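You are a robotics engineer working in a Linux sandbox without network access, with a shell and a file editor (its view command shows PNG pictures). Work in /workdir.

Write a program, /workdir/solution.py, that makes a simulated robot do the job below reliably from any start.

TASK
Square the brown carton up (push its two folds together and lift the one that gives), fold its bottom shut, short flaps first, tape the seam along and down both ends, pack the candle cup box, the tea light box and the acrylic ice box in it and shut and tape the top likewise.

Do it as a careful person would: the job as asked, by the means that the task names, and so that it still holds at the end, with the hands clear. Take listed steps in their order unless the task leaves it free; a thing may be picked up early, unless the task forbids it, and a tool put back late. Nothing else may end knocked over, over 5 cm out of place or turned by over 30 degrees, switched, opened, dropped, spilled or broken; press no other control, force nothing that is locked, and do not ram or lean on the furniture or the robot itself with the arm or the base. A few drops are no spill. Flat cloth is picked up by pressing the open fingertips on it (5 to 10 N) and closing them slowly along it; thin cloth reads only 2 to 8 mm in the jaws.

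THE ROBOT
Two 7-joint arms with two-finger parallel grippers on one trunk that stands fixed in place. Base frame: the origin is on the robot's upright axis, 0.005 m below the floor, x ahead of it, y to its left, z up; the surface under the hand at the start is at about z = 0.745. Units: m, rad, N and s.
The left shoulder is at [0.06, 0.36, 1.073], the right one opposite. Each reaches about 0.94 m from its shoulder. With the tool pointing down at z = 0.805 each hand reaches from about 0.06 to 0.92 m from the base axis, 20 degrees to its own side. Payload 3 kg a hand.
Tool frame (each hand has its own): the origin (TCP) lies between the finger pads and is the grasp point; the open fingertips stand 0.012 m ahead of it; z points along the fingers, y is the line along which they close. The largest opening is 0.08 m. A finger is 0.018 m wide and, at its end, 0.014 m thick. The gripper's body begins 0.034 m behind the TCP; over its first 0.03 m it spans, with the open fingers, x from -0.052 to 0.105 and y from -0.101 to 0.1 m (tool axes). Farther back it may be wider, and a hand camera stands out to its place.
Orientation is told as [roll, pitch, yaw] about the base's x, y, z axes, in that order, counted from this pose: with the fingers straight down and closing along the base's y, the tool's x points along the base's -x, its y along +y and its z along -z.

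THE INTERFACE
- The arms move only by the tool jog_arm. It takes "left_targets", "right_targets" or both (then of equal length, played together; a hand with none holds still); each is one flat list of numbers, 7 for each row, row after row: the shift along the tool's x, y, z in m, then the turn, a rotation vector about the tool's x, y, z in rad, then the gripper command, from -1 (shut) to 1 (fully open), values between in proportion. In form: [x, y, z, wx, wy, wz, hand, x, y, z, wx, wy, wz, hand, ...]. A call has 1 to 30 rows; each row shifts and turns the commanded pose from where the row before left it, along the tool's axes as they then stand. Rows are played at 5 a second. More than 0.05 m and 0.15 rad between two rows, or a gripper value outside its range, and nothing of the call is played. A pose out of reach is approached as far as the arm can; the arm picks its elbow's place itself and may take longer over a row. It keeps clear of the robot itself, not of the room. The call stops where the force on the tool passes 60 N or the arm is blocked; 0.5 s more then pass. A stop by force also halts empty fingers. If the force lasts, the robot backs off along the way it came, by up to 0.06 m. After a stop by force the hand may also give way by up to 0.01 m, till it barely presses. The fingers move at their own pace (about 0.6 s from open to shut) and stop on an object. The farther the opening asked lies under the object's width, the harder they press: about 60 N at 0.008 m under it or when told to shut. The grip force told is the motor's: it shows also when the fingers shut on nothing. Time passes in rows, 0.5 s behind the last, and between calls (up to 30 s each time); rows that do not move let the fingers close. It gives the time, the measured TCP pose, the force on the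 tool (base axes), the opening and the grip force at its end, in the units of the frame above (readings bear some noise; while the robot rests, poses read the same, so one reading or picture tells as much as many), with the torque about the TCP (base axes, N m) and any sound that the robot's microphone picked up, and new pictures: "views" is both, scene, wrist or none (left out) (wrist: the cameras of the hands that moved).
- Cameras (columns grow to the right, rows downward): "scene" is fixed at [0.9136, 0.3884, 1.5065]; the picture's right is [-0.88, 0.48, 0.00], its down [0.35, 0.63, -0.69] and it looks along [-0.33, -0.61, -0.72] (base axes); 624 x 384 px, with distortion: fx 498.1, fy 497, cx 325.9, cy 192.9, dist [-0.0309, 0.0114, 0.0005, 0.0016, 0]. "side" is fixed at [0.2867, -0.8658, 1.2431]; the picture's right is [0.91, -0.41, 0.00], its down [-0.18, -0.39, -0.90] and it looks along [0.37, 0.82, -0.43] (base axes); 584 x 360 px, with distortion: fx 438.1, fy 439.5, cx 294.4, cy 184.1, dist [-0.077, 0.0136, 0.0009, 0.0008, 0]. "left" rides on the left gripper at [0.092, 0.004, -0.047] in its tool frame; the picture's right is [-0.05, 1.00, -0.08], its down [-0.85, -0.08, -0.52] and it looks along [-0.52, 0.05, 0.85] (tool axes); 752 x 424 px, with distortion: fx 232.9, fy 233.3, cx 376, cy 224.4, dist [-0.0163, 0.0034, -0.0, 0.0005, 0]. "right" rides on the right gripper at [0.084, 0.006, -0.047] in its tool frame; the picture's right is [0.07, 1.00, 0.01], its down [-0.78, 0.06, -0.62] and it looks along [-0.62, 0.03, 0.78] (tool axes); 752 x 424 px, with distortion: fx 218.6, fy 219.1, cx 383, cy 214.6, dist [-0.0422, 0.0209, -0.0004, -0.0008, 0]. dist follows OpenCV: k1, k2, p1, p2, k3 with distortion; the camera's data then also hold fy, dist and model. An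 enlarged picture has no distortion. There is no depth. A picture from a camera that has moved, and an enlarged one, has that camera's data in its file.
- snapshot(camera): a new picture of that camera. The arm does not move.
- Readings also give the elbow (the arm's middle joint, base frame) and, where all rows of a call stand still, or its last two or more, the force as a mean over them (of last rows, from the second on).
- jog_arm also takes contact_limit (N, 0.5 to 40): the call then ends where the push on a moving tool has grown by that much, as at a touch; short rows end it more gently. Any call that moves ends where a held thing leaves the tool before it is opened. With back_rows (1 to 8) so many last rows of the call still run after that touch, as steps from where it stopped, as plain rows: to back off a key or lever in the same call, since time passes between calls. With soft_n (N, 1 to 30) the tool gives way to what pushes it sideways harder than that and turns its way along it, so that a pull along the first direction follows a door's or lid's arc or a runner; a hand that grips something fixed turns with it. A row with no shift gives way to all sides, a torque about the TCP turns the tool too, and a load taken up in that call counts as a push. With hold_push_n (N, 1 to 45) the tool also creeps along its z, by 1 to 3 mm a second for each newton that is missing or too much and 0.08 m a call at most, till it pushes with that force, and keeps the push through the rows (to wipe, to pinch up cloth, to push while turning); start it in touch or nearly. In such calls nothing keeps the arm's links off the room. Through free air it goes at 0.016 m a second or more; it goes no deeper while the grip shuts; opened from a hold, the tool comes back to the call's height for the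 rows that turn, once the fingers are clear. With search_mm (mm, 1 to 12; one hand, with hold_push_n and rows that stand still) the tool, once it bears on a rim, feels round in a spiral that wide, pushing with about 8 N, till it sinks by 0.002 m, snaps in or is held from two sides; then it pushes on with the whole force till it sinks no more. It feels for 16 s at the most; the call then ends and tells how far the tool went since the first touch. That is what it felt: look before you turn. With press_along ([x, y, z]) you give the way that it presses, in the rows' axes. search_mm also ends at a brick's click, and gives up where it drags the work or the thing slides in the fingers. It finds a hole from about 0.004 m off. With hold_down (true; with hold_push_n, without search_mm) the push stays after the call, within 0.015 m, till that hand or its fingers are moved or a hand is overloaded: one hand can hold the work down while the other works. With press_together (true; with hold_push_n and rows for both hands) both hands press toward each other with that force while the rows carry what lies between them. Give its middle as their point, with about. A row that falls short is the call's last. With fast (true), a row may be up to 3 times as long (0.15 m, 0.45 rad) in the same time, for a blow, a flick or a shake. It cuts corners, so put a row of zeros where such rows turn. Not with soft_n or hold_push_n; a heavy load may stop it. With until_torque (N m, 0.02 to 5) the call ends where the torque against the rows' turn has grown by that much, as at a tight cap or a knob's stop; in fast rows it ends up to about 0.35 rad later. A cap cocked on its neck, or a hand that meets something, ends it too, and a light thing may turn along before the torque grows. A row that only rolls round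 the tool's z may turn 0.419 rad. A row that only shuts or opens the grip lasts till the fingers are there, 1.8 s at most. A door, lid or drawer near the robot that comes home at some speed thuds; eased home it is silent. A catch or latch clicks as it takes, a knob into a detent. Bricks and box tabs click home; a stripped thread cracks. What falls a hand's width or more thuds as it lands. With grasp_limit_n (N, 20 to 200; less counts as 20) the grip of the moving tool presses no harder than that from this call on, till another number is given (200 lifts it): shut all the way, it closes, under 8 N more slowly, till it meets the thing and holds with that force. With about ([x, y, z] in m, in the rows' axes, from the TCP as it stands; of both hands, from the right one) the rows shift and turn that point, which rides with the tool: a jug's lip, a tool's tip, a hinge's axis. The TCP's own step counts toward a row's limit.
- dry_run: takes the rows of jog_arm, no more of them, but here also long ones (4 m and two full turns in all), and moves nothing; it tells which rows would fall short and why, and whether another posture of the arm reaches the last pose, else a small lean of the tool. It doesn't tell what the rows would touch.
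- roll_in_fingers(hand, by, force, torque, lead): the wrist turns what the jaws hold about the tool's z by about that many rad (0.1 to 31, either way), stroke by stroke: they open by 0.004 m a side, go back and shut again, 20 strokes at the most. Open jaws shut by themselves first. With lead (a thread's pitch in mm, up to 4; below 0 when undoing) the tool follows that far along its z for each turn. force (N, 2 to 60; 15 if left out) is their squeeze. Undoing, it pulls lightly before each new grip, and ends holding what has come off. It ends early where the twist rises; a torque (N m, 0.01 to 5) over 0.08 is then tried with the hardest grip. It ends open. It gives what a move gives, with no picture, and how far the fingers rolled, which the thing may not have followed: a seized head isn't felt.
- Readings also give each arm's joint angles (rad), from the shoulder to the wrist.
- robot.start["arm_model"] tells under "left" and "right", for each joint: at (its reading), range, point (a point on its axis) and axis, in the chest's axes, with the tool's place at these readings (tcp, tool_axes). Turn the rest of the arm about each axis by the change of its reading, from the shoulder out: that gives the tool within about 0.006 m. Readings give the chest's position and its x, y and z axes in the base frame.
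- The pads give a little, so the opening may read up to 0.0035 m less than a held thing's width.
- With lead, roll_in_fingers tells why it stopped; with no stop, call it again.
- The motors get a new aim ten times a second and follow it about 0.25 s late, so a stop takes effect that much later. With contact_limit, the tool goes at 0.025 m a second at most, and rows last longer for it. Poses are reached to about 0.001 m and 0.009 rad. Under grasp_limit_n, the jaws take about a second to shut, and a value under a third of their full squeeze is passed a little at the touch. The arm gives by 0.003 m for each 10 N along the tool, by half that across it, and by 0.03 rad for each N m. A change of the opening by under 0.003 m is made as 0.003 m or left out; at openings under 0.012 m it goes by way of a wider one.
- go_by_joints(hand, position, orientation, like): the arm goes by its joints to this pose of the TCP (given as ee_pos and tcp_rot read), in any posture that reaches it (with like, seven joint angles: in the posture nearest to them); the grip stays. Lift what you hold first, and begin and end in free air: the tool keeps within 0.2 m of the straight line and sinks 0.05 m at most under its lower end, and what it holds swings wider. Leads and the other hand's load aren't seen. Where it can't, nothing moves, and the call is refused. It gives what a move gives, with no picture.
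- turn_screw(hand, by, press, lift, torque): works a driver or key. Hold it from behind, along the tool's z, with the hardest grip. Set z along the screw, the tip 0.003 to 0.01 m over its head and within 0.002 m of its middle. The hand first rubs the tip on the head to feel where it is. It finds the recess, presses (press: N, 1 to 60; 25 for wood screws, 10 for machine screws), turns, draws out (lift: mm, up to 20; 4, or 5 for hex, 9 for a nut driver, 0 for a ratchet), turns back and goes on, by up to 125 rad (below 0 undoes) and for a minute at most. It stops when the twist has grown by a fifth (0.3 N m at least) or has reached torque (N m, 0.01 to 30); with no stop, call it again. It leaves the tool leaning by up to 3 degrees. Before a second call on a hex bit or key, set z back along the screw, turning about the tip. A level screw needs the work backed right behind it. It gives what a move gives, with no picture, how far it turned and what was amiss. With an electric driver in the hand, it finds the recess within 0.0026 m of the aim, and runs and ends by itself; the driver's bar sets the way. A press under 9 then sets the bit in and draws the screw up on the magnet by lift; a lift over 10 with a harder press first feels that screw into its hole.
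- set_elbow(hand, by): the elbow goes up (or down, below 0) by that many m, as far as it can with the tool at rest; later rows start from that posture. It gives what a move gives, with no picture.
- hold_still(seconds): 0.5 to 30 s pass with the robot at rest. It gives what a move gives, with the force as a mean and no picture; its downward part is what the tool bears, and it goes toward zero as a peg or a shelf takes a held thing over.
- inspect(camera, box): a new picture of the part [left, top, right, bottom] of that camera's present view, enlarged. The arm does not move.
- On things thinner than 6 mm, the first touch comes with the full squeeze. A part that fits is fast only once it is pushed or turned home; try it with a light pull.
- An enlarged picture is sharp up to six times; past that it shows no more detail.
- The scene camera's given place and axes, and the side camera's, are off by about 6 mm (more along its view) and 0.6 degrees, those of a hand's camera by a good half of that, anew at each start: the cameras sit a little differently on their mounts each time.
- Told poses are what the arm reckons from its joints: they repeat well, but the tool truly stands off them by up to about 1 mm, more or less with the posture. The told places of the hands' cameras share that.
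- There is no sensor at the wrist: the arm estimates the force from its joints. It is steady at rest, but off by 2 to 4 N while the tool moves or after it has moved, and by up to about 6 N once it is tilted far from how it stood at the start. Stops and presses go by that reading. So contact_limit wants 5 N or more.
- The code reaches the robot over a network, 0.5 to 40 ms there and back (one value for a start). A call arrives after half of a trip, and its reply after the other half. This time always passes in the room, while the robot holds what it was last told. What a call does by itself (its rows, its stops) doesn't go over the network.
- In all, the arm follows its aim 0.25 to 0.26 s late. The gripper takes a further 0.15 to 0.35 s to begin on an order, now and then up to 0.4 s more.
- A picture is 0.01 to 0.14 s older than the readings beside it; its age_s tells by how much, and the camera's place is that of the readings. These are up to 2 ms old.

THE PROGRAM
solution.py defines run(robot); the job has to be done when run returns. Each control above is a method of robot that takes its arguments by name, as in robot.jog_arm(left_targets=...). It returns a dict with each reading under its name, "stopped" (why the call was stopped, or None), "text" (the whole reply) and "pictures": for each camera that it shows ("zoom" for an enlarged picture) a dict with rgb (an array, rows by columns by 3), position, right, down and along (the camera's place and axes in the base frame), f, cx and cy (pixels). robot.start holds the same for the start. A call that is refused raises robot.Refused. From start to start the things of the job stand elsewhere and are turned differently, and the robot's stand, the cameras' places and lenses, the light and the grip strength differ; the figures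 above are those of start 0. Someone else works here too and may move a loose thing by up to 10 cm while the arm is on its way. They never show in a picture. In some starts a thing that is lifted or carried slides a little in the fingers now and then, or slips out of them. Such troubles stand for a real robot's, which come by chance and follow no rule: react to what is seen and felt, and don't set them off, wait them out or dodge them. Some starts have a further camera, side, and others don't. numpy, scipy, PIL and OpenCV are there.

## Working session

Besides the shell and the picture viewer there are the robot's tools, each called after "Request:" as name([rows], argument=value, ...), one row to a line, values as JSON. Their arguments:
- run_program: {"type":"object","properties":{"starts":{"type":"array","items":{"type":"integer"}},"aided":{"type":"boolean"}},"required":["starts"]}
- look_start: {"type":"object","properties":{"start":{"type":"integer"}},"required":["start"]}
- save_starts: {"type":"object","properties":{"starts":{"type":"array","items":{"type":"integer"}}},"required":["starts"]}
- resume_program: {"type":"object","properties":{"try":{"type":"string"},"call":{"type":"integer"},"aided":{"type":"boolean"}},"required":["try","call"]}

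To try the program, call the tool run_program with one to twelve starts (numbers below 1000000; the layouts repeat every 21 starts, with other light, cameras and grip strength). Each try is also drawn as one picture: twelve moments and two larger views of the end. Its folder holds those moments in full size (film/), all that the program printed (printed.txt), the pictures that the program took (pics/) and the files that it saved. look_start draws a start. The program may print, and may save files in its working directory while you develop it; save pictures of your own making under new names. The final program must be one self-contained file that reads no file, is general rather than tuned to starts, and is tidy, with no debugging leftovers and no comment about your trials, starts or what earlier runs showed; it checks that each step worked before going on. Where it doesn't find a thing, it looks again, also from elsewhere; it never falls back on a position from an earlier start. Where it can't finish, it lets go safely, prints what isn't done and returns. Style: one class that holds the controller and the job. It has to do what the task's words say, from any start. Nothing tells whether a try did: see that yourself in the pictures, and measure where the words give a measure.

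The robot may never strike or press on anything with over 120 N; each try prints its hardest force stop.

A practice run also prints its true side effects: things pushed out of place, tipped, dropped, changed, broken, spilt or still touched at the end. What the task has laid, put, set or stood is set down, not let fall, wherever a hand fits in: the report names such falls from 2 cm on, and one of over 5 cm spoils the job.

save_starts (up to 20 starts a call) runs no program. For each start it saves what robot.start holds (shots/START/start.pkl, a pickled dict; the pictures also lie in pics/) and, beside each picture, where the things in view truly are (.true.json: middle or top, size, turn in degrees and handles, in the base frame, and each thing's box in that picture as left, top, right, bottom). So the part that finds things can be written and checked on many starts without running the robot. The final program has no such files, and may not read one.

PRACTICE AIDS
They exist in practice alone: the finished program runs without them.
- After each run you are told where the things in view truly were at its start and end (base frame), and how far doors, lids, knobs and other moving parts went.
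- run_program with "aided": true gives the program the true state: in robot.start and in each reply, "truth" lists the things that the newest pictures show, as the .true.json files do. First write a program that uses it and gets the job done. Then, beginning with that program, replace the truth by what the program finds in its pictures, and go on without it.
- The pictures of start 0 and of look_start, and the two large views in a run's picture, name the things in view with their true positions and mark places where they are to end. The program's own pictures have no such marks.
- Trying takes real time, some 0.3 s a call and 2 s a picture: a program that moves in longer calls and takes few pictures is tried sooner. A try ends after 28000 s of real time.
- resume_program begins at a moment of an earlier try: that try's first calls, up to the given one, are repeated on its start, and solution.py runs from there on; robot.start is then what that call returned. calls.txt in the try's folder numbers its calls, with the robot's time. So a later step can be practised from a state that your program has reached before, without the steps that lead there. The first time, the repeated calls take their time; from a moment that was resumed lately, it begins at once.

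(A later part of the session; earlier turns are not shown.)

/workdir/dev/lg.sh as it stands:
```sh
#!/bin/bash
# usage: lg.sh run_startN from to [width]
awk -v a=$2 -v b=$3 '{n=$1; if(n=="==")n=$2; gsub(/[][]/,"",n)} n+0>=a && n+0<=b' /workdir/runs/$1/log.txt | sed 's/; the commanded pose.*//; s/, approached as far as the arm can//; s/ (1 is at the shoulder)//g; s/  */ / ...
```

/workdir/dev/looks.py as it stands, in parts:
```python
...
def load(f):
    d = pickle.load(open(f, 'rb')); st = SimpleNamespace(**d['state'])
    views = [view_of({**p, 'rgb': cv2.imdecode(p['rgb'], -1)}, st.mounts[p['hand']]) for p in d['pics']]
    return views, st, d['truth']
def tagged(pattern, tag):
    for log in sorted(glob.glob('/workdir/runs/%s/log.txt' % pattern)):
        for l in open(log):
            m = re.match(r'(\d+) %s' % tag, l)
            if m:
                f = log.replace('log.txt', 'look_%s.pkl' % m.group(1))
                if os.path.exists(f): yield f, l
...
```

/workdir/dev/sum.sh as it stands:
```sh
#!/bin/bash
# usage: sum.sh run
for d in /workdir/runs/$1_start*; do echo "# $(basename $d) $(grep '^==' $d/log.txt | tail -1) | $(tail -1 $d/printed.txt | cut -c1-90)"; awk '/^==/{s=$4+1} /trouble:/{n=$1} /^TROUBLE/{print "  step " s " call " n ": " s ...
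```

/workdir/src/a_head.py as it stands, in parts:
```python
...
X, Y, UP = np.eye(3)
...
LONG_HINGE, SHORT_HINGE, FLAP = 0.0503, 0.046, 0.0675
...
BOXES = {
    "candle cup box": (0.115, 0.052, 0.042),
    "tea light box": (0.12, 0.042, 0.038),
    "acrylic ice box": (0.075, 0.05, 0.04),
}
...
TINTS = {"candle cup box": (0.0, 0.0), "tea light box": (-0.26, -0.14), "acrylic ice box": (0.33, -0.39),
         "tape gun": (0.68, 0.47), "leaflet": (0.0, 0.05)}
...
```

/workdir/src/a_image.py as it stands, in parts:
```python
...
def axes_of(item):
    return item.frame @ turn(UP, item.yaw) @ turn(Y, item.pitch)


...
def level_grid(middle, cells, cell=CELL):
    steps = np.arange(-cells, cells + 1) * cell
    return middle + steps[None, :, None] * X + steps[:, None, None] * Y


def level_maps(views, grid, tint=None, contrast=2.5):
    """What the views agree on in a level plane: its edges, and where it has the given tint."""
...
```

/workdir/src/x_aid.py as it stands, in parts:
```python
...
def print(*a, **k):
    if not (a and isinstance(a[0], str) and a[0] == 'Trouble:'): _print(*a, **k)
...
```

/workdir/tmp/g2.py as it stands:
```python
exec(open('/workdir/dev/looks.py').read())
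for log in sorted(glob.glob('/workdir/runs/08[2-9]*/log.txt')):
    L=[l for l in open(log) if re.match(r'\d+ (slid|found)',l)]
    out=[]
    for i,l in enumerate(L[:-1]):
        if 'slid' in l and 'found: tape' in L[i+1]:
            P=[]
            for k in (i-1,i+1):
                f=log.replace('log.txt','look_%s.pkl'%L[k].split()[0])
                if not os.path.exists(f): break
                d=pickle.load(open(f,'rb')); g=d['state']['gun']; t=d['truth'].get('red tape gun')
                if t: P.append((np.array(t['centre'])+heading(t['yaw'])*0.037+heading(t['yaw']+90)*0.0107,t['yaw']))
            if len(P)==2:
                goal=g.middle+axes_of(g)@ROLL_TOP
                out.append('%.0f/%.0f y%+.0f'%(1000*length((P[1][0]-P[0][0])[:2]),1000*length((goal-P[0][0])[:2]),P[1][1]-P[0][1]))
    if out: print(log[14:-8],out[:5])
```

Request:
run_program(starts=[6,7,9,19,29,41,32,37], aided=true)

```text
start 6: the program ran to its end; ended at 1285 s after 518 calls; force stops 0; side effects: none; picture: runs/082_start6/film.png
truly, at the start (base frame, m): brown carton middle [0.605, -0.138, 0.734], turned -36.0 degrees; candle cup box middle [0.533, 0.09, 0.753], turned 37.0 degrees; brown carton inside top [0.579, -0.174, 0.803], turned -36.0 degrees; tea light box middle [0.478, -0.012, 0.751], turned 136.0 degrees; acrylic ice box middle [0.624, 0.16, 0.752], turned 144.0 degrees; brown carton front bottom flap middle [0.555, -0.206, 0.734], turned to 0.0 degrees (shut 90.0, open 0.0); brown carton left bottom flap middle [0.535, -0.187, 0.741], turned to 0.0 degrees (shut 90.0, open 0.0); brown carton back bottom flap middle [0.664, -0.286, 0.743], turned to 0.0 degrees (shut 90.0, open 0.0); brown carton right bottom flap middle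 [0.689, -0.299, 0.737], turned to -0.0 degrees (shut 90.0, open 0.0); brown carton left wall middle [0.583, -0.121, 0.741], turned to 2.0 degrees (shut 90.0, open 0.0); brown carton left top flap middle [0.631, -0.056, 0.741], turned to 0.0 degrees (shut 90.0, open 0.0); brown carton back wall middle [0.714, -0.217, 0.743], turned to 178.0 degrees (shut 90.0, open 0.0); brown carton front top flap middle [0.655, -0.069, 0.734], turned to 0.0 degrees (shut 90.0, open 0.0); brown carton right wall middle [0.737, -0.233, 0.737], turned to 2.0 degrees (shut 90.0, open 0.0); leaflet middle [0.9, 0.114, 0.865], turned -67.0 degrees; brown carton back top flap middle [0.765, -0.148, 0.743], turned to 0.0 degrees (shut 90.0, open 0.0)
truly, at the end (base frame, m): brown carton middle [0.567, -0.084, 0.785], turned -178.0 degrees; door middle [0.614, 0.932, 0.992], turned to 0.0 degrees (shut 0.0, open 100.0)
truly, parts that move: brown carton front bottom flap turns from 90 (shut) to 0 (open) degrees: 0 at the start, -0.4 to 90.3 on the way, 90 at the end; brown carton left bottom flap turns from 90 (shut) to 0 (open) degrees: 0 at the start, -25.4 to 117.5 on the way, 89.7 at the end; brown carton back bottom flap turns from 90 (shut) to 0 (open) degrees: 0 at the start, -30.1 to 90.3 on the way, 90 at the end; brown carton right bottom flap turns from 90 (shut) to 0 (open) degrees: -0 at the start, -24.4 to 115.7 on the way, 89.7 at the end; brown carton left wall turns from 90 (shut) to 0 (open) degrees: 2 at the start, 2 to 135 on the way, 89.9 at the end; brown carton left top flap turns from 90 (shut) to 0 (open) degrees: 0 at the start, -54.1 to 91.7 on the way, 89.7 at the end; brown carton back wall turns from 90 (shut) to 0 (open) degrees: 178 at the start, 45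 to 178 on the way, 90.1 at the end; brown carton front top flap turns from 90 (shut) to 0 (open) degrees: 0 at the start, -53.4 to 90.1 on the way, 90 at the end
The carton is packed, shut and taped.

start 7: the program ran to its end; ended at 1075 s after 427 calls; force stops 0; side effects: none; picture: runs/082_start7/film.png
truly, at the start (base frame, m): brown carton middle [0.714, -0.282, 0.748], turned -66.0 degrees; candle cup box middle [0.505, -0.096, 0.767], turned 165.0 degrees; brown carton inside top [0.673, -0.299, 0.817], turned -66.0 degrees; tea light box middle [0.653, -0.095, 0.765], turned -59.0 degrees; acrylic ice box middle [0.788, -0.052, 0.766], turned 101.0 degrees; brown carton front bottom flap middle [0.636, -0.316, 0.748], turned to 0.0 degrees (shut 90.0, open 0.0); brown carton left bottom flap middle [0.628, -0.289, 0.754], turned to 0.0 degrees (shut 90.0, open 0.0); brown carton back bottom flap middle [0.689, -0.439, 0.757], turned to 0.0 degrees (shut 90.0, open 0.0); brown carton right bottom flap middle [0.704, -0.463, 0.751], turned to -0.0 degrees (shut 90.0, open 0.0); brown carton left wall middle [0.703, -0.256, 0.754], turned to 2.0 degrees (shut 90.0, open 0.0); brown carton back wall middle [0.767, -0.405, 0.757], turned to 178.0 degrees (shut 90.0, open 0.0); brown carton right wall middle [0.778, -0.431, 0.751], turned to 2.0 degrees (shut 90.0, open 0.0); brown carton left top flap middle [0.777, -0.224, 0.754], turned to 0.0 degrees (shut 90.0, open 0.0); brown carton front top flap middle [0.792, -0.248, 0.748], turned to 0.0 degrees (shut 90.0, open 0.0); brown carton back top flap middle [0.845, -0.371, 0.757], turned to 0.0 degrees (shut 90.0, open 0.0); brown carton right top flap middle [0.853, -0.398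, 0.751], turned to -0.0 degrees (shut 90.0, open 0.0)
truly, at the end (base frame, m): brown carton middle [0.693, -0.125, 0.799], turned -90.0 degrees; candle cup box middle [0.626, -0.09, 0.775], turned -177.0 degrees; brown carton inside top [0.624, -0.124, 0.754], turned -90.0 degrees; tea light box middle [0.624, -0.164, 0.773], turned -180.0 degrees; acrylic ice box middle [0.788, -0.052, 0.766], turned 101.0 degrees; brown carton right top flap middle [0.625, -0.251, 0.867], turned to -51.4 degrees (shut 90.0, open 0.0)
truly, parts that move: brown carton front bottom flap turns from 90 (shut) to 0 (open) degrees: 0 at the start, -0.1 to 90 on the way, 89.9 at the end; brown carton left bottom flap turns from 90 (shut) to 0 (open) degrees: 0 at the start, -27.1 to 114.5 on the way, 89.6 at the end; brown carton back bottom flap turns from 90 (shut) to 0 (open) degrees: 0 at the start, -27.5 to 90.3 on the way, 89.9 at the end; brown carton right bottom flap turns from 90 (shut) to 0 (open) degrees: -0 at the start, -23.1 to 114.7 on the way, 89.7 at the end; brown carton left wall turns from 90 (shut) to 0 (open) degrees: 2 at the start, 2 to 134.2 on the way, 87.1 at the end; brown carton back wall turns from 90 (shut) to 0 (open) degrees: 178 at the start, 45.8 to 178 on the way, 92.9 at the end; brown carton right wall turns from 90 (shut) to 0 (open) degrees: 2 at the start, 2 to 134.2 on the way, 87.1 at the end; brown carton left top flap turns from 90 (shut) to 0 (open) degrees: 0 at the start, -54.4 to 0 on the way, -50.6 at the end
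Stopped (the acrylic ice box is not to be seen). Not done: packing the acrylic ice box, and all that follows it.

start 9: the program ran to its end; ended at 1302 s after 520 calls; force stops 0; side effects: none; picture: runs/082_start9/film.png
truly, at the start (base frame, m): brown carton middle [0.708, -0.217, 0.737], turned -78.0 degrees; candle cup box middle [0.46, -0.111, 0.756], turned 132.0 degrees; brown carton inside top [0.665, -0.226, 0.806], turned -78.0 degrees; tea light box middle [0.517, -0.03, 0.754], turned -67.0 degrees; acrylic ice box middle [0.641, 0.012, 0.755], turned -65.0 degrees; brown carton front bottom flap middle [0.625, -0.234, 0.737], turned to 0.0 degrees (shut 90.0, open 0.0); brown carton back bottom flap middle [0.652, -0.366, 0.745], turned to 0.0 degrees (shut 90.0, open 0.0); brown carton left bottom flap middle [0.623, -0.206, 0.743], turned to 0.0 degrees (shut 90.0, open 0.0); brown carton right bottom flap middle [0.661, -0.392, 0.739], turned to -0.0 degrees (shut 90.0, open 0.0); leaflet middle [0.935, 0.012, 0.868], turned -41.0 degrees; brown carton left wall middle [0.703, -0.19, 0.743], turned to 2.0 degrees (shut 90.0, open 0.0); brown carton back wall middle [0.735, -0.349, 0.745], turned to 178.0 degrees (shut 90.0, open 0.0); brown carton right wall middle [0.741, -0.376, 0.739], turned to 2.0 degrees (shut 90.0, open 0.0); brown carton left top flap middle [0.782, -0.173, 0.743], turned to 0.0 degrees (shut 90.0, open 0.0)
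truly, at the end (base frame, m): brown carton middle [0.577, -0.211, 0.787], turned -169.0 degrees
truly, parts that move: brown carton front bottom flap turns from 90 (shut) to 0 (open) degrees: 0 at the start, -0.3 to 90.3 on the way, 90 at the end; brown carton back bottom flap turns from 90 (shut) to 0 (open) degrees: 0 at the start, -22.9 to 90.3 on the way, 90 at the end; brown carton left bottom flap turns from 90 (shut) to 0 (open) degrees: 0 at the start, -23.5 to 117.7 on the way, 89.6 at the end; brown carton right bottom flap turns from 90 (shut) to 0 (open) degrees: -0 at the start, -26.5 to 114.3 on the way, 89.6 at the end; brown carton left wall turns from 90 (shut) to 0 (open) degrees: 2 at the start, 2 to 135 on the way, 89.5 at the end; brown carton back wall turns from 90 (shut) to 0 (open) degrees: 178 at the start, 45 to 178 on the way, 90.5 at the end; brown carton right wall turns from 90 (shut) to 0 (open) degrees: 2 at the start, 2 to 135 on the way, 89.5 at the end; brown carton left top flap turns from 90 (shut) to 0 (open) degrees: 0 at the start, -53.3 to 91.5 on the way, 89.7 at the end
The carton is packed, shut and taped.

start 19: the program ran to its end; ended at 1236 s after 488 calls; force stops 0; side effects: none; picture: runs/082_start19/film.png
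truly, at the start (base frame, m): brown carton middle [0.398, -0.128, 0.735], turned -89.0 degrees; candle cup box middle [0.542, 0.036, 0.754], turned 70.0 degrees; brown carton inside top [0.353, -0.129, 0.804], turned -89.0 degrees; tea light box middle [0.46, 0.14, 0.752], turned -47.0 degrees; acrylic ice box middle [0.694, 0.088, 0.753], turned -102.0 degrees; brown carton back top flap middle [0.486, -0.261, 0.743], turned to 0.0 degrees (shut 90.0, open 0.0); brown carton back wall middle [0.4, -0.263, 0.743], turned to 178.0 degrees (shut 90.0, open 0.0); brown carton back bottom flap middle [0.315, -0.265, 0.743], turned to 0.0 degrees (shut 90.0, open 0.0); brown carton front top flap middle [0.483, -0.127, 0.735], turned to 0.0 degrees (shut 90.0, open 0.0); brown carton left top flap middle [0.478, -0.099, 0.741], turned to 0.0 degrees (shut 90.0, open 0.0); brown carton left wall middle [0.397, -0.101, 0.741], turned to 2.0 degrees (shut 90.0, open 0.0); red tape gun middle [0.479, -0.524, 0.762], turned -55.0 degrees; leaflet middle [0.794, -0.275, 0.866], turned -107.0 degrees; brown carton front bottom flap middle [0.313, -0.13, 0.735], turned to 0.0 degrees (shut 90.0, open 0.0); brown carton left bottom flap middle [0.316, -0.102, 0.741], turned to 0.0 degrees (shut 90.0, open 0.0)
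truly, at the end (base frame, m): brown carton middle [0.519, -0.037, 0.785], turned -175.0 degrees; brown carton inside top [0.513, 0.032, 0.741], turned -175.0 degrees; red tape gun middle [0.469, -0.521, 0.762], turned -57.0 degrees
truly, parts that move: brown carton back top flap turns from 90 (shut) to 0 (open) degrees: 0 at the start, -53.6 to 90.1 on the way, 90.1 at the end; brown carton back wall turns from 90 (shut) to 0 (open) degrees: 178 at the start, 45.3 to 178 on the way, 90.3 at the end; brown carton back bottom flap turns from 90 (shut) to 0 (open) degrees: 0 at the start, -28 to 90.3 on the way, 90 at the end; brown carton front top flap turns from 90 (shut) to 0 (open) degrees: 0 at the start, -54.8 to 90.3 on the way, 90 at the end; brown carton left top flap turns from 90 (shut) to 0 (open) degrees: 0 at the start, -54 to 95.5 on the way, 89.8 at the end; brown carton left wall turns from 90 (shut) to 0 (open) degrees: 2 at the start, 2 to 134.7 on the way, 89.7 at the end; brown carton front bottom flap turns from 90 (shut) to 0 (open) degrees: 0 at the start, -0.3 to 90.3 on the way, 90 at the end; brown carton left bottom flap turns from 90 (shut) to 0 (open) degrees: 0 at the start, -24.2 to 118.9 on the way, 89.7 at the end
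The carton is packed, shut and taped.

start 29: the program ran to its end; ended at 1457 s after 586 calls; force stops 0; side effects: none; picture: runs/082_start29/film.png
truly, at the start (base frame, m): brown carton middle [0.636, -0.215, 0.737], turned -44.0 degrees; candle cup box middle [0.482, -0.029, 0.756], turned -85.0 degrees; brown carton inside top [0.605, -0.247, 0.806], turned -44.0 degrees; tea light box middle [0.668, 0.028, 0.754], turned 157.0 degrees; acrylic ice box middle [0.658, 0.187, 0.755], turned -68.0 degrees; brown carton back bottom flap middle [0.674, -0.37, 0.745], turned to 0.0 degrees (shut 90.0, open 0.0); brown carton front bottom flap middle [0.577, -0.276, 0.737], turned to 0.0 degrees (shut 90.0, open 0.0); brown carton left bottom flap middle [0.56, -0.254, 0.743], turned to 0.0 degrees (shut 90.0, open 0.0); brown carton right bottom flap middle [0.697, -0.386, 0.739], turned to -0.0 degrees (shut 90.0, open 0.0); brown carton back wall middle [0.733, -0.309, 0.745], turned to 178.0 degrees (shut 90.0, open 0.0); brown carton left wall middle [0.616, -0.196, 0.743], turned to 2.0 degrees (shut 90.0, open 0.0); brown carton right wall middle [0.753, -0.328, 0.739], turned to 2.0 degrees (shut 90.0, open 0.0); brown carton left top flap middle [0.673, -0.137, 0.743], turned to 0.0 degrees (shut 90.0, open 0.0); brown carton back top flap middle [0.792, -0.247, 0.745], turned to 0.0 degrees (shut 90.0, open 0.0); brown carton front top flap middle [0.695, -0.154, 0.737], turned to 0.0 degrees (shut 90.0, open 0.0); brown carton right top flap middle [0.81, -0.269, 0.739], turned to -0.0 degrees (shut 90.0, open 0.0)
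truly, at the end (base frame, m): brown carton middle [0.534, -0.07, 0.787], turned -179.0 degrees; brown carton inside top [0.533, -0.001, 0.743], turned -179.0 degrees; door lever middle [0.725, 0.751, 1.015], turned to -0.0 degrees (shut 0.0, open 40.0); door middle [0.523, 0.957, 0.994], turned to 0.0 degrees (shut 0.0, open 100.0)
truly, parts that move: brown carton back bottom flap turns from 90 (shut) to 0 (open) degrees: 0 at the start, -16.2 to 90.4 on the way, 90 at the end; brown carton front bottom flap turns from 90 (shut) to 0 (open) degrees: 0 at the start, -0.2 to 90.3 on the way, 90 at the end; brown carton left bottom flap turns from 90 (shut) to 0 (open) degrees: 0 at the start, -25.9 to 118.5 on the way, 89.7 at the end; brown carton right bottom flap turns from 90 (shut) to 0 (open) degrees: -0 at the start, -24.2 to 117.5 on the way, 89.7 at the end; brown carton back wall turns from 90 (shut) to 0 (open) degrees: 178 at the start, 45 to 178 on the way, 90.2 at the end; brown carton left wall turns from 90 (shut) to 0 (open) degrees: 2 at the start, 2 to 135 on the way, 89.8 at the end; brown carton right wall turns from 90 (shut) to 0 (open) degrees: 2 at the start, 2 to 135 on the way, 89.8 at the end; brown carton left top flap turns from 90 (shut) to 0 (open) degrees: 0 at the start, -54 to 94.6 on the way, 89.7 at the end
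The carton is packed, shut and taped.

start 41: the program ran to its end; ended at 1356 s after 547 calls; force stops 0; side effects: none; picture: runs/082_start41/film.png
truly, at the start (base frame, m): brown carton middle [0.649, -0.271, 0.749], turned -33.0 degrees; candle cup box middle [0.785, -0.097, 0.768], turned 63.0 degrees; brown carton inside top [0.625, -0.309, 0.818], turned -33.0 degrees; tea light box middle [0.602, 0.026, 0.766], turned -42.0 degrees; acrylic ice box middle [0.423, -0.028, 0.767], turned 81.0 degrees; brown carton left bottom flap middle [0.582, -0.324, 0.755], turned to 0.0 degrees (shut 90.0, open 0.0); brown carton front bottom flap middle [0.603, -0.343, 0.749], turned to 0.0 degrees (shut 90.0, open 0.0); brown carton left wall middle [0.626, -0.256, 0.755], turned to 2.0 degrees (shut 90.0, open 0.0); brown carton left top flap middle [0.671, -0.188, 0.755], turned to 0.0 degrees (shut 90.0, open 0.0); brown carton front top flap middle [0.696, -0.2, 0.749], turned to 0.0 degrees (shut 90.0, open 0.0); brown carton back bottom flap middle [0.715, -0.417, 0.758], turned to 0.0 degrees (shut 90.0, open 0.0); brown carton back wall middle [0.762, -0.345, 0.758], turned to 178.0 degrees (shut 90.0, open 0.0); brown carton right bottom flap middle [0.741, -0.428, 0.751], turned to -0.0 degrees (shut 90.0, open 0.0)
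truly, at the end (base frame, m): brown carton middle [0.584, -0.1, 0.8], turned -180.0 degrees
truly, parts that move: brown carton left bottom flap turns from 90 (shut) to 0 (open) degrees: 0 at the start, -23.7 to 116.3 on the way, 89.6 at the end; brown carton front bottom flap turns from 90 (shut) to 0 (open) degrees: 0 at the start, -0.5 to 90.3 on the way, 90 at the end; brown carton left wall turns from 90 (shut) to 0 (open) degrees: 2 at the start, 2 to 134.9 on the way, 89.7 at the end; brown carton left top flap turns from 90 (shut) to 0 (open) degrees: 0 at the start, -54.1 to 93.2 on the way, 89.7 at the end; brown carton front top flap turns from 90 (shut) to 0 (open) degrees: 0 at the start, -53.9 to 90.3 on the way, 90 at the end; brown carton back bottom flap turns from 90 (shut) to 0 (open) degrees: 0 at the start, -25.2 to 90.3 on the way, 90 at the end; brown carton back wall turns from 90 (shut) to 0 (open) degrees: 178 at the start, 45.1 to 178 on the way, 90.3 at the end; brown carton right bottom flap turns from 90 (shut) to 0 (open) degrees: -0 at the start, -25.9 to 118.7 on the way, 89.6 at the end
The carton is packed, shut and taped.

start 32: the program ran to its end; ended at 1309 s after 506 calls; force stops 0; side effects: none; picture: runs/082_start32/film.png
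truly, at the start (base frame, m): brown carton middle [0.671, -0.113, 0.742], turned -52.0 degrees; candle cup box middle [0.545, 0.049, 0.761], turned 116.0 degrees; brown carton inside top [0.636, -0.141, 0.811], turned -52.0 degrees; tea light box middle [0.427, 0.02, 0.759], turned -131.0 degrees; acrylic ice box middle [0.681, 0.115, 0.76], turned -74.0 degrees; brown carton left top flap middle [0.718, -0.041, 0.748], turned to 0.0 degrees (shut 90.0, open 0.0); brown carton front top flap middle [0.738, -0.061, 0.742], turned to 0.0 degrees (shut 90.0, open 0.0); brown carton left wall middle [0.654, -0.092, 0.748], turned to 2.0 degrees (shut 90.0, open 0.0); leaflet middle [0.976, 0.159, 0.873], turned -50.0 degrees; brown carton back bottom flap middle [0.689, -0.272, 0.751], turned to 0.0 degrees (shut 90.0, open 0.0); brown carton right bottom flap middle [0.709, -0.291, 0.744], turned to -0.0 degrees (shut 90.0, open 0.0); brown carton front bottom flap middle [0.605, -0.166, 0.742], turned to 0.0 degrees (shut 90.0, open 0.0); brown carton left bottom flap middle [0.591, -0.142, 0.748], turned to 0.0 degrees (shut 90.0, open 0.0); brown carton back wall middle [0.755, -0.219, 0.751], turned to 178.0 degrees (shut 90.0, open 0.0); brown carton right wall middle [0.773, -0.241, 0.744], turned to 2.0 degrees (shut 90.0, open 0.0); brown carton back top flap middle [0.822, -0.166, 0.751], turned to 0.0 degrees (shut 90.0, open 0.0)
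truly, at the end (base frame, m): brown carton middle [0.565, -0.071, 0.793], turned -179.0 degrees; brown carton inside top [0.564, -0.001, 0.748], turned -179.0 degrees; door lever middle [0.803, 0.75, 1.021], turned to -0.0 degrees (shut 0.0, open 40.0)
truly, parts that move: brown carton left top flap turns from 90 (shut) to 0 (open) degrees: 0 at the start, -54.3 to 91.5 on the way, 89.7 at the end; brown carton front top flap turns from 90 (shut) to 0 (open) degrees: 0 at the start, -53.6 to 90.3 on the way, 90 at the end; brown carton left wall turns from 90 (shut) to 0 (open) degrees: 2 at the start, 2 to 135 on the way, 89.3 at the end; brown carton back bottom flap turns from 90 (shut) to 0 (open) degrees: 0 at the start, -10.4 to 90.3 on the way, 90 at the end; brown carton right bottom flap turns from 90 (shut) to 0 (open) degrees: -0 at the start, -23.6 to 120.4 on the way, 89.7 at the end; brown carton front bottom flap turns from 90 (shut) to 0 (open) degrees: 0 at the start, 0 to 90.3 on the way, 90 at the end; brown carton left bottom flap turns from 90 (shut) to 0 (open) degrees: 0 at the start, -26.6 to 118.1 on the way, 89.7 at the end; brown carton back wall turns from 90 (shut) to 0 (open) degrees: 178 at the start, 45 to 178 on the way, 90.7 at the end
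The carton is packed, shut and taped.

start 37: the program ran to its end; ended at 1280 s after 498 calls; force stops 0; side effects: none; picture: runs/082_start37/film.png
truly, at the start (base frame, m): brown carton middle [0.633, -0.108, 0.739], turned -49.0 degrees; candle cup box middle [0.797, 0.009, 0.758], turned 81.0 degrees; brown carton inside top [0.599, -0.137, 0.808], turned -49.0 degrees; tea light box middle [0.603, 0.132, 0.756], turned 58.0 degrees; acrylic ice box middle [0.516, 0.179, 0.757], turned 110.0 degrees; brown carton left bottom flap middle [0.553, -0.14, 0.745], turned to 0.0 degrees (shut 90.0, open 0.0); brown carton front bottom flap middle [0.568, -0.163, 0.739], turned to 0.0 degrees (shut 90.0, open 0.0); brown carton back bottom flap middle [0.656, -0.266, 0.747], turned to 0.0 degrees (shut 90.0, open 0.0); brown carton left wall middle [0.615, -0.087, 0.745], turned to 2.0 degrees (shut 90.0, open 0.0); brown carton right bottom flap middle [0.677, -0.284, 0.741], turned to -0.0 degrees (shut 90.0, open 0.0); brown carton back wall middle [0.721, -0.21, 0.747], turned to 178.0 degrees (shut 90.0, open 0.0); brown carton right wall middle [0.739, -0.231, 0.741], turned to 2.0 degrees (shut 90.0, open 0.0); brown carton left top flap middle [0.676, -0.034, 0.745], turned to 0.0 degrees (shut 90.0, open 0.0); brown carton front top flap middle [0.697, -0.052, 0.739], turned to 0.0 degrees (shut 90.0, open 0.0); brown carton back top flap middle [0.785, -0.155, 0.747], turned to 0.0 degrees (shut 90.0, open 0.0); red tape gun middle [0.688, -0.446, 0.766], turned -41.0 degrees
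truly, at the end (base frame, m): brown carton middle [0.612, -0.054, 0.789], turned 180.0 degrees; brown carton inside top [0.613, 0.016, 0.745], turned 180.0 degrees; red tape gun middle [0.673, -0.437, 0.766], turned -42.0 degrees
truly, parts that move: brown carton left bottom flap turns from 90 (shut) to 0 (open) degrees: 0 at the start, -26.3 to 114.1 on the way, 89.7 at the end; brown carton front bottom flap turns from 90 (shut) to 0 (open) degrees: 0 at the start, -0.2 to 90.3 on the way, 90 at the end; brown carton back bottom flap turns from 90 (shut) to 0 (open) degrees: 0 at the start, -27.2 to 90.3 on the way, 90 at the end; brown carton left wall turns from 90 (shut) to 0 (open) degrees: 2 at the start, 2 to 135 on the way, 88 at the end; brown carton right bottom flap turns from 90 (shut) to 0 (open) degrees: -0 at the start, -23.8 to 117.9 on the way, 89.7 at the end; brown carton back wall turns from 90 (shut) to 0 (open) degrees: 178 at the start, 45 to 178 on the way, 92 at the end; brown carton right wall turns from 90 (shut) to 0 (open) degrees: 2 at the start, 2 to 135 on the way, 88 at the end; brown carton left top flap turns from 90 (shut) to 0 (open) degrees: 0 at the start, -54.6 to 93.1 on the way, 89.7 at the end
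The carton is packed, shut and taped.
```

```bash
cd /workdir; dev/sum.sh 082 | cut -c1-230; grep -h "towing\|out of reach" runs/082*/log.txt | sed 's/ L\[.*//; s/  */ /g' | cut -c1-220; sed -i "s/runs\/0\[67\]\*/runs\/08[2-9]*/" tmp/g2.py; python3 tmp/g2.py; dev/lg.sh 082_start7 385 402 170; python3 - <<'EOF'
exec(open('/workdir/dev/looks.py').read())
S = pickle.load(open('/workdir/data/scenes.pkl', 'rb'))
for n in (8, 20, 11, 16): print(n, [(np.round(i.middle[:2], 2).tolist(), round(i.yaw)) for i in S[n][1][:4]])
EOF
```

```text
# 082_start19 == 488 step 30 home t=1236 | The carton is packed, shut and taped.
# 082_start29 == 586 step 30 home t=1457 | The carton is packed, shut and taped.
  step 12 call 205: follow < move < shift < take < tape stopped in row 4 (right hand): the held thing left the tool; the commanded pose is now the measured one
  step 12 call 220: follow < move < shift < take < tape stopped in row 4 (right hand): the held thing left the tool; the commanded pose is now the measured one
  step 17 call 352: follow < move < shift < take < pack stopped in row 4 (left hand): the held thing left the tool; the commanded pose is now the measured one
# 082_start32 == 506 step 30 home t=1309 | The carton is packed, shut and taped.
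  step 2 call 56: follow < travel < set_down < clear_away < make_room < make_room_to_open stopped in row 12 (left hand): the held thing left the tool; the commanded pose is now the measured one
# 082_start37 == 498 step 30 home t=1280 | The carton is packed, shut and taped.
  step 2 call 53: approach < take < clear_away < make_room < make_room_to_open the acrylic ice box has been moved
# 082_start41 == 547 step 30 home t=1356 | The carton is packed, shut and taped.
  step 21 call 382: follow < travel < approach < pack stopped in row 4 (right hand): the held thing left the tool; the commanded pose is now the measured one
# 082_start6 == 518 step 30 home t=1285 | The carton is packed, shut and taped.
# 082_start7 == 394 step 20 find_carton t=1009 | Stopped (the acrylic ice box is not to be seen). Not done: packing the acrylic ice box, an
  step 2 call 40: follow < travel < set_down < clear_away < make_room < make_room_to_open stopped in row 11 (right hand): the held thing left the tool; the commanded pose is now the measured one
  step 8 call 155: shut_on_flaps < trap_short_flaps a flap is not in the fingers
  step 21 call 399: slide < clear_away < pack the acrylic ice box cannot be got at
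  step 21 call 412: find < clear_away < pack the acrylic ice box is not to be seen
  step 21 call 424: find < clear_away < pack the acrylic ice box is not to be seen
# 082_start9 == 520 step 30 home t=1302 | The carton is packed, shut and taped.
  step 17 call 313: follow < travel < approach < take < pack a pose was out of reach
 [442] ['left hand out of reach, approached as far as the arm can: row 1 (row 1: joint 2, 7 at its end (1 is at the shoulder); short by 0.004 m and 0.052 rad)'] [ 2. -1.7 -1.8 2.4 0.8 -0.1 -3.6]
555 towing: 0.0754 11.0 [-0.0006 -0.0002 0.0024]
568 towing: 0.0751 10.7 [-0.0005 -0.0005 0.0025]
102 towing: 0.0221 41.8 [-0.0004 -0.0003 0.0002]
539 towing: 0.0221 41.7 [-0.0008 0.0005 -0. ]
103 towing: 0.0741 20.5 [ 0.0005 -0.0003 0.0023]
510 towing: 0.0737 20.3 [0.0004 0.0001 0.0019]
 [115] ['left hand out of reach, approached as far as the arm can: row 8 (row 8: the arm is stretched; short by 0.005 m and 0.052 rad)'] [-2.2 -1.1 2.6 0.4 0.6 1.7 -0.9]
 [311] ['right hand out of reach, approached as far as the arm can: row 20 (row 20: joint 1 at its end (1 is at the shoulder); short by 0.01 m and 0.122 rad)'] [-2.9 -1.3 1.6 1.1 1.3 1.5 -3. ]
TROUBLE require:73 < follow:854 < travel:887 < approach:1009 < take:1220 < pack:1578 a pose was out of reach
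512 towing: 0.0744 8.3 [0.0007 0.0003 0.0014]
082_start29 ['214/222 y+1', '119/118 y-1', '23/23 y+1', '42/43 y+0']
082_start41 ['142/142 y+0', '150/150 y-1']
082_start6 ['103/109 y+1', '105/104 y+0']
082_start7 ['150/162 y+3']
082_start9 ['179/177 y+4', '153/152 y-4']
385 load: tea light box off [ 1. -0. 1.] yaw -0.3 pitch 1.4 shift [-1.9 -0. 5.4] support 0.54 gap 0.0407 15 N
389 lowered: [-0.0001 0.0005 -0.0016] L[0.5 0.3 1.3] R[-1.5 -1.7 -1.4] | th 87.1 bb=90 fb=90 lb=90 rb=90 bt=-51 ft=-51 lt=-51 rt=-51 mid [ 0.624 -0.128 0.799] yaw -90.2
== 392 step 19 pack t=1004
394 found: carton off [0. 0. 1.] yaw 0.1 ang 93.2 support 0.59
394 carton: off [0. 0. 1.] yaw 0.1 ang 93.2 folds [-48. -51. -52. -48.] || th 87.1 bb=90 fb=90 lb=90 rb=90 bt=-51 ft=-51 lt=-51 rt=-51 mid [ 0.624 -0.128 0.799] yaw -90.2
== 394 step 20 find_carton t=1009
397 found: acrylic ice box off [-192. -112. 6.] yaw 78.4 support 0.71
399 trouble: L[0.4 0.7 1. ] R[-0.6 -0.7 0.3] | th 87.1 bb=90 fb=90 lb=90 rb=90 bt=-51 ft=-51 lt=-51 rt=-51 mid [ 0.624 -0.128 0.799] yaw -90.2
8 [([0.48, -0.03], 95), ([0.67, 0.03], 157), ([0.66, 0.19], 112), ([0.64, -0.21], -44)]
20 [([0.79, -0.1], 63), ([0.6, 0.03], 138), ([0.43, -0.03], 81), ([0.65, -0.27], -33)]
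11 [([0.54, 0.05], 116), ([0.43, 0.02], 49), ([0.68, 0.11], 106), ([0.67, -0.11], -52)]
16 [([0.8, 0.01], 80), ([0.6, 0.13], 58), ([0.52, 0.18], 110), ([0.63, -0.11], -51)]
```

```bash
cd /workdir && dev/lg.sh 082_start7 143 166 190; cat > tmp/g9.py <<'EOF'
exec(open('/workdir/dev/looks.py').read())
res = {n: [] for n in BOXES}
for f, l in tagged('0[78][2468]*', 'found: .* box'):
    name = next(n for n in BOXES if n in l); views, st, truth = load(f); t = truth.get(name)
    if not t: continue
    res[name].append((level_maps(views, level_grid(np.array(t['centre']) + UP * 0.02, 5), TINTS[name])[1].mean(), float(l.split()[-1])))
for n, r in res.items(): print(n, len(r), np.round(np.percentile(r, [0, 3, 10, 50, 100], axis=0).T, 2).tolist())
res = {(n, i): [] for n in BOXES for i in (0, 1)}
for f, l in tagged('0[78][28]*', 'carton:'):
    st = pickle.load(open(f, 'rb'))['state']; c = st['carton']
    if not (c.lower_fold and max(c.folds) < -20) or f[14:17] == '072': continue
    views, st, truth = load(f)
    grid = c.middle + level_grid(UP * SHORT_HINGE, 29)[9:-9] @ axes_of(c).T
    for n in BOXES: res[n, n not in [b.name for b in st.boxes]].append((level_maps(views, grid, TINTS[n])[1] > 0.2).mean())
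for k, r in res.items(): print(k, len(r), np.round(np.percentile(r, [0, 10, 50, 90, 100]), 3))
EOF
OMP_NUM_THREADS=1 python3 tmp/g9.py
```

```text
143 pushed: L[-0.2 -3.4 6.9] R[-0.3 2.6 8.7] | th 89.8 bb=-9 lb=113 rb=115 mid [ 0.622 -0.127 0.865] yaw -89.9
148 found: carton off [1. 0. 0.] yaw -0.2 ang 90.3 support 0.51
148 carton: off [1. 1. 0.] yaw -0.2 ang 90.2 folds [ 67. -27. 67. 1.] || th 89.8 bb=-9 lb=67 rb=67 mid [ 0.622 -0.127 0.865] yaw -90.0
== 148 step 7 fold_short_flaps t=445
150 approach: carton off [1. 1. 0.] yaw -0.2 ang 90.2 | there off [0. 0. 0.] yaw 0.0 ang 89.6 | gain 0.00 support 0.49
155 trouble: L[-1.8 -2.5 2.4] R[-0.5 -2.3 1.5] | th 87.3 bb=-9 lb=67 rb=67 mid [ 0.617 -0.142 0.865] yaw -93.7
161 found: carton off [ 0. -0. 0.] yaw -0.1 ang 87.7 support 0.51
161 carton: off [ 0. -0. 0.] yaw -0.1 ang 87.7 folds [ 67. -10. 67. 2.] || th 87.3 bb=-9 lb=67 rb=67 mid [ 0.617 -0.142 0.865] yaw -93.7
163 approach: carton off [ 0. -0. 0.] yaw -0.1 ang 87.7 | there off [1. 1. 0.] yaw -0.6 ang 87.0 | gain 0.00 support 0.43
candle cup box 58 [[0.3, 0.38, 0.48, 0.59, 0.66], [0.81, 0.82, 0.85, 0.88, 0.93]]
tea light box 56 [[0.3, 0.42, 0.45, 0.56, 0.64], [0.76, 0.83, 0.86, 0.92, 0.97]]
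acrylic ice box 62 [[0.0, 0.0, 0.0, 0.48, 0.58], [0.28, 0.3, 0.46, 0.86, 0.94]]
('candle cup box', 0) 12 [0. 0. 0. 0. 0.]
('candle cup box', 1) 36 [0.02  0.042 0.315 0.359 0.365]
('tea light box', 0) 22 [0. 0. 0. 0. 0.]
('tea light box', 1) 26 [0.124 0.187 0.282 0.32  0.377]
('acrylic ice box', 0) 37 [0. 0. 0. 0. 0.]
('acrylic ice box', 1) 11 [0.346 0.359 0.389 0.408 0.409]
```

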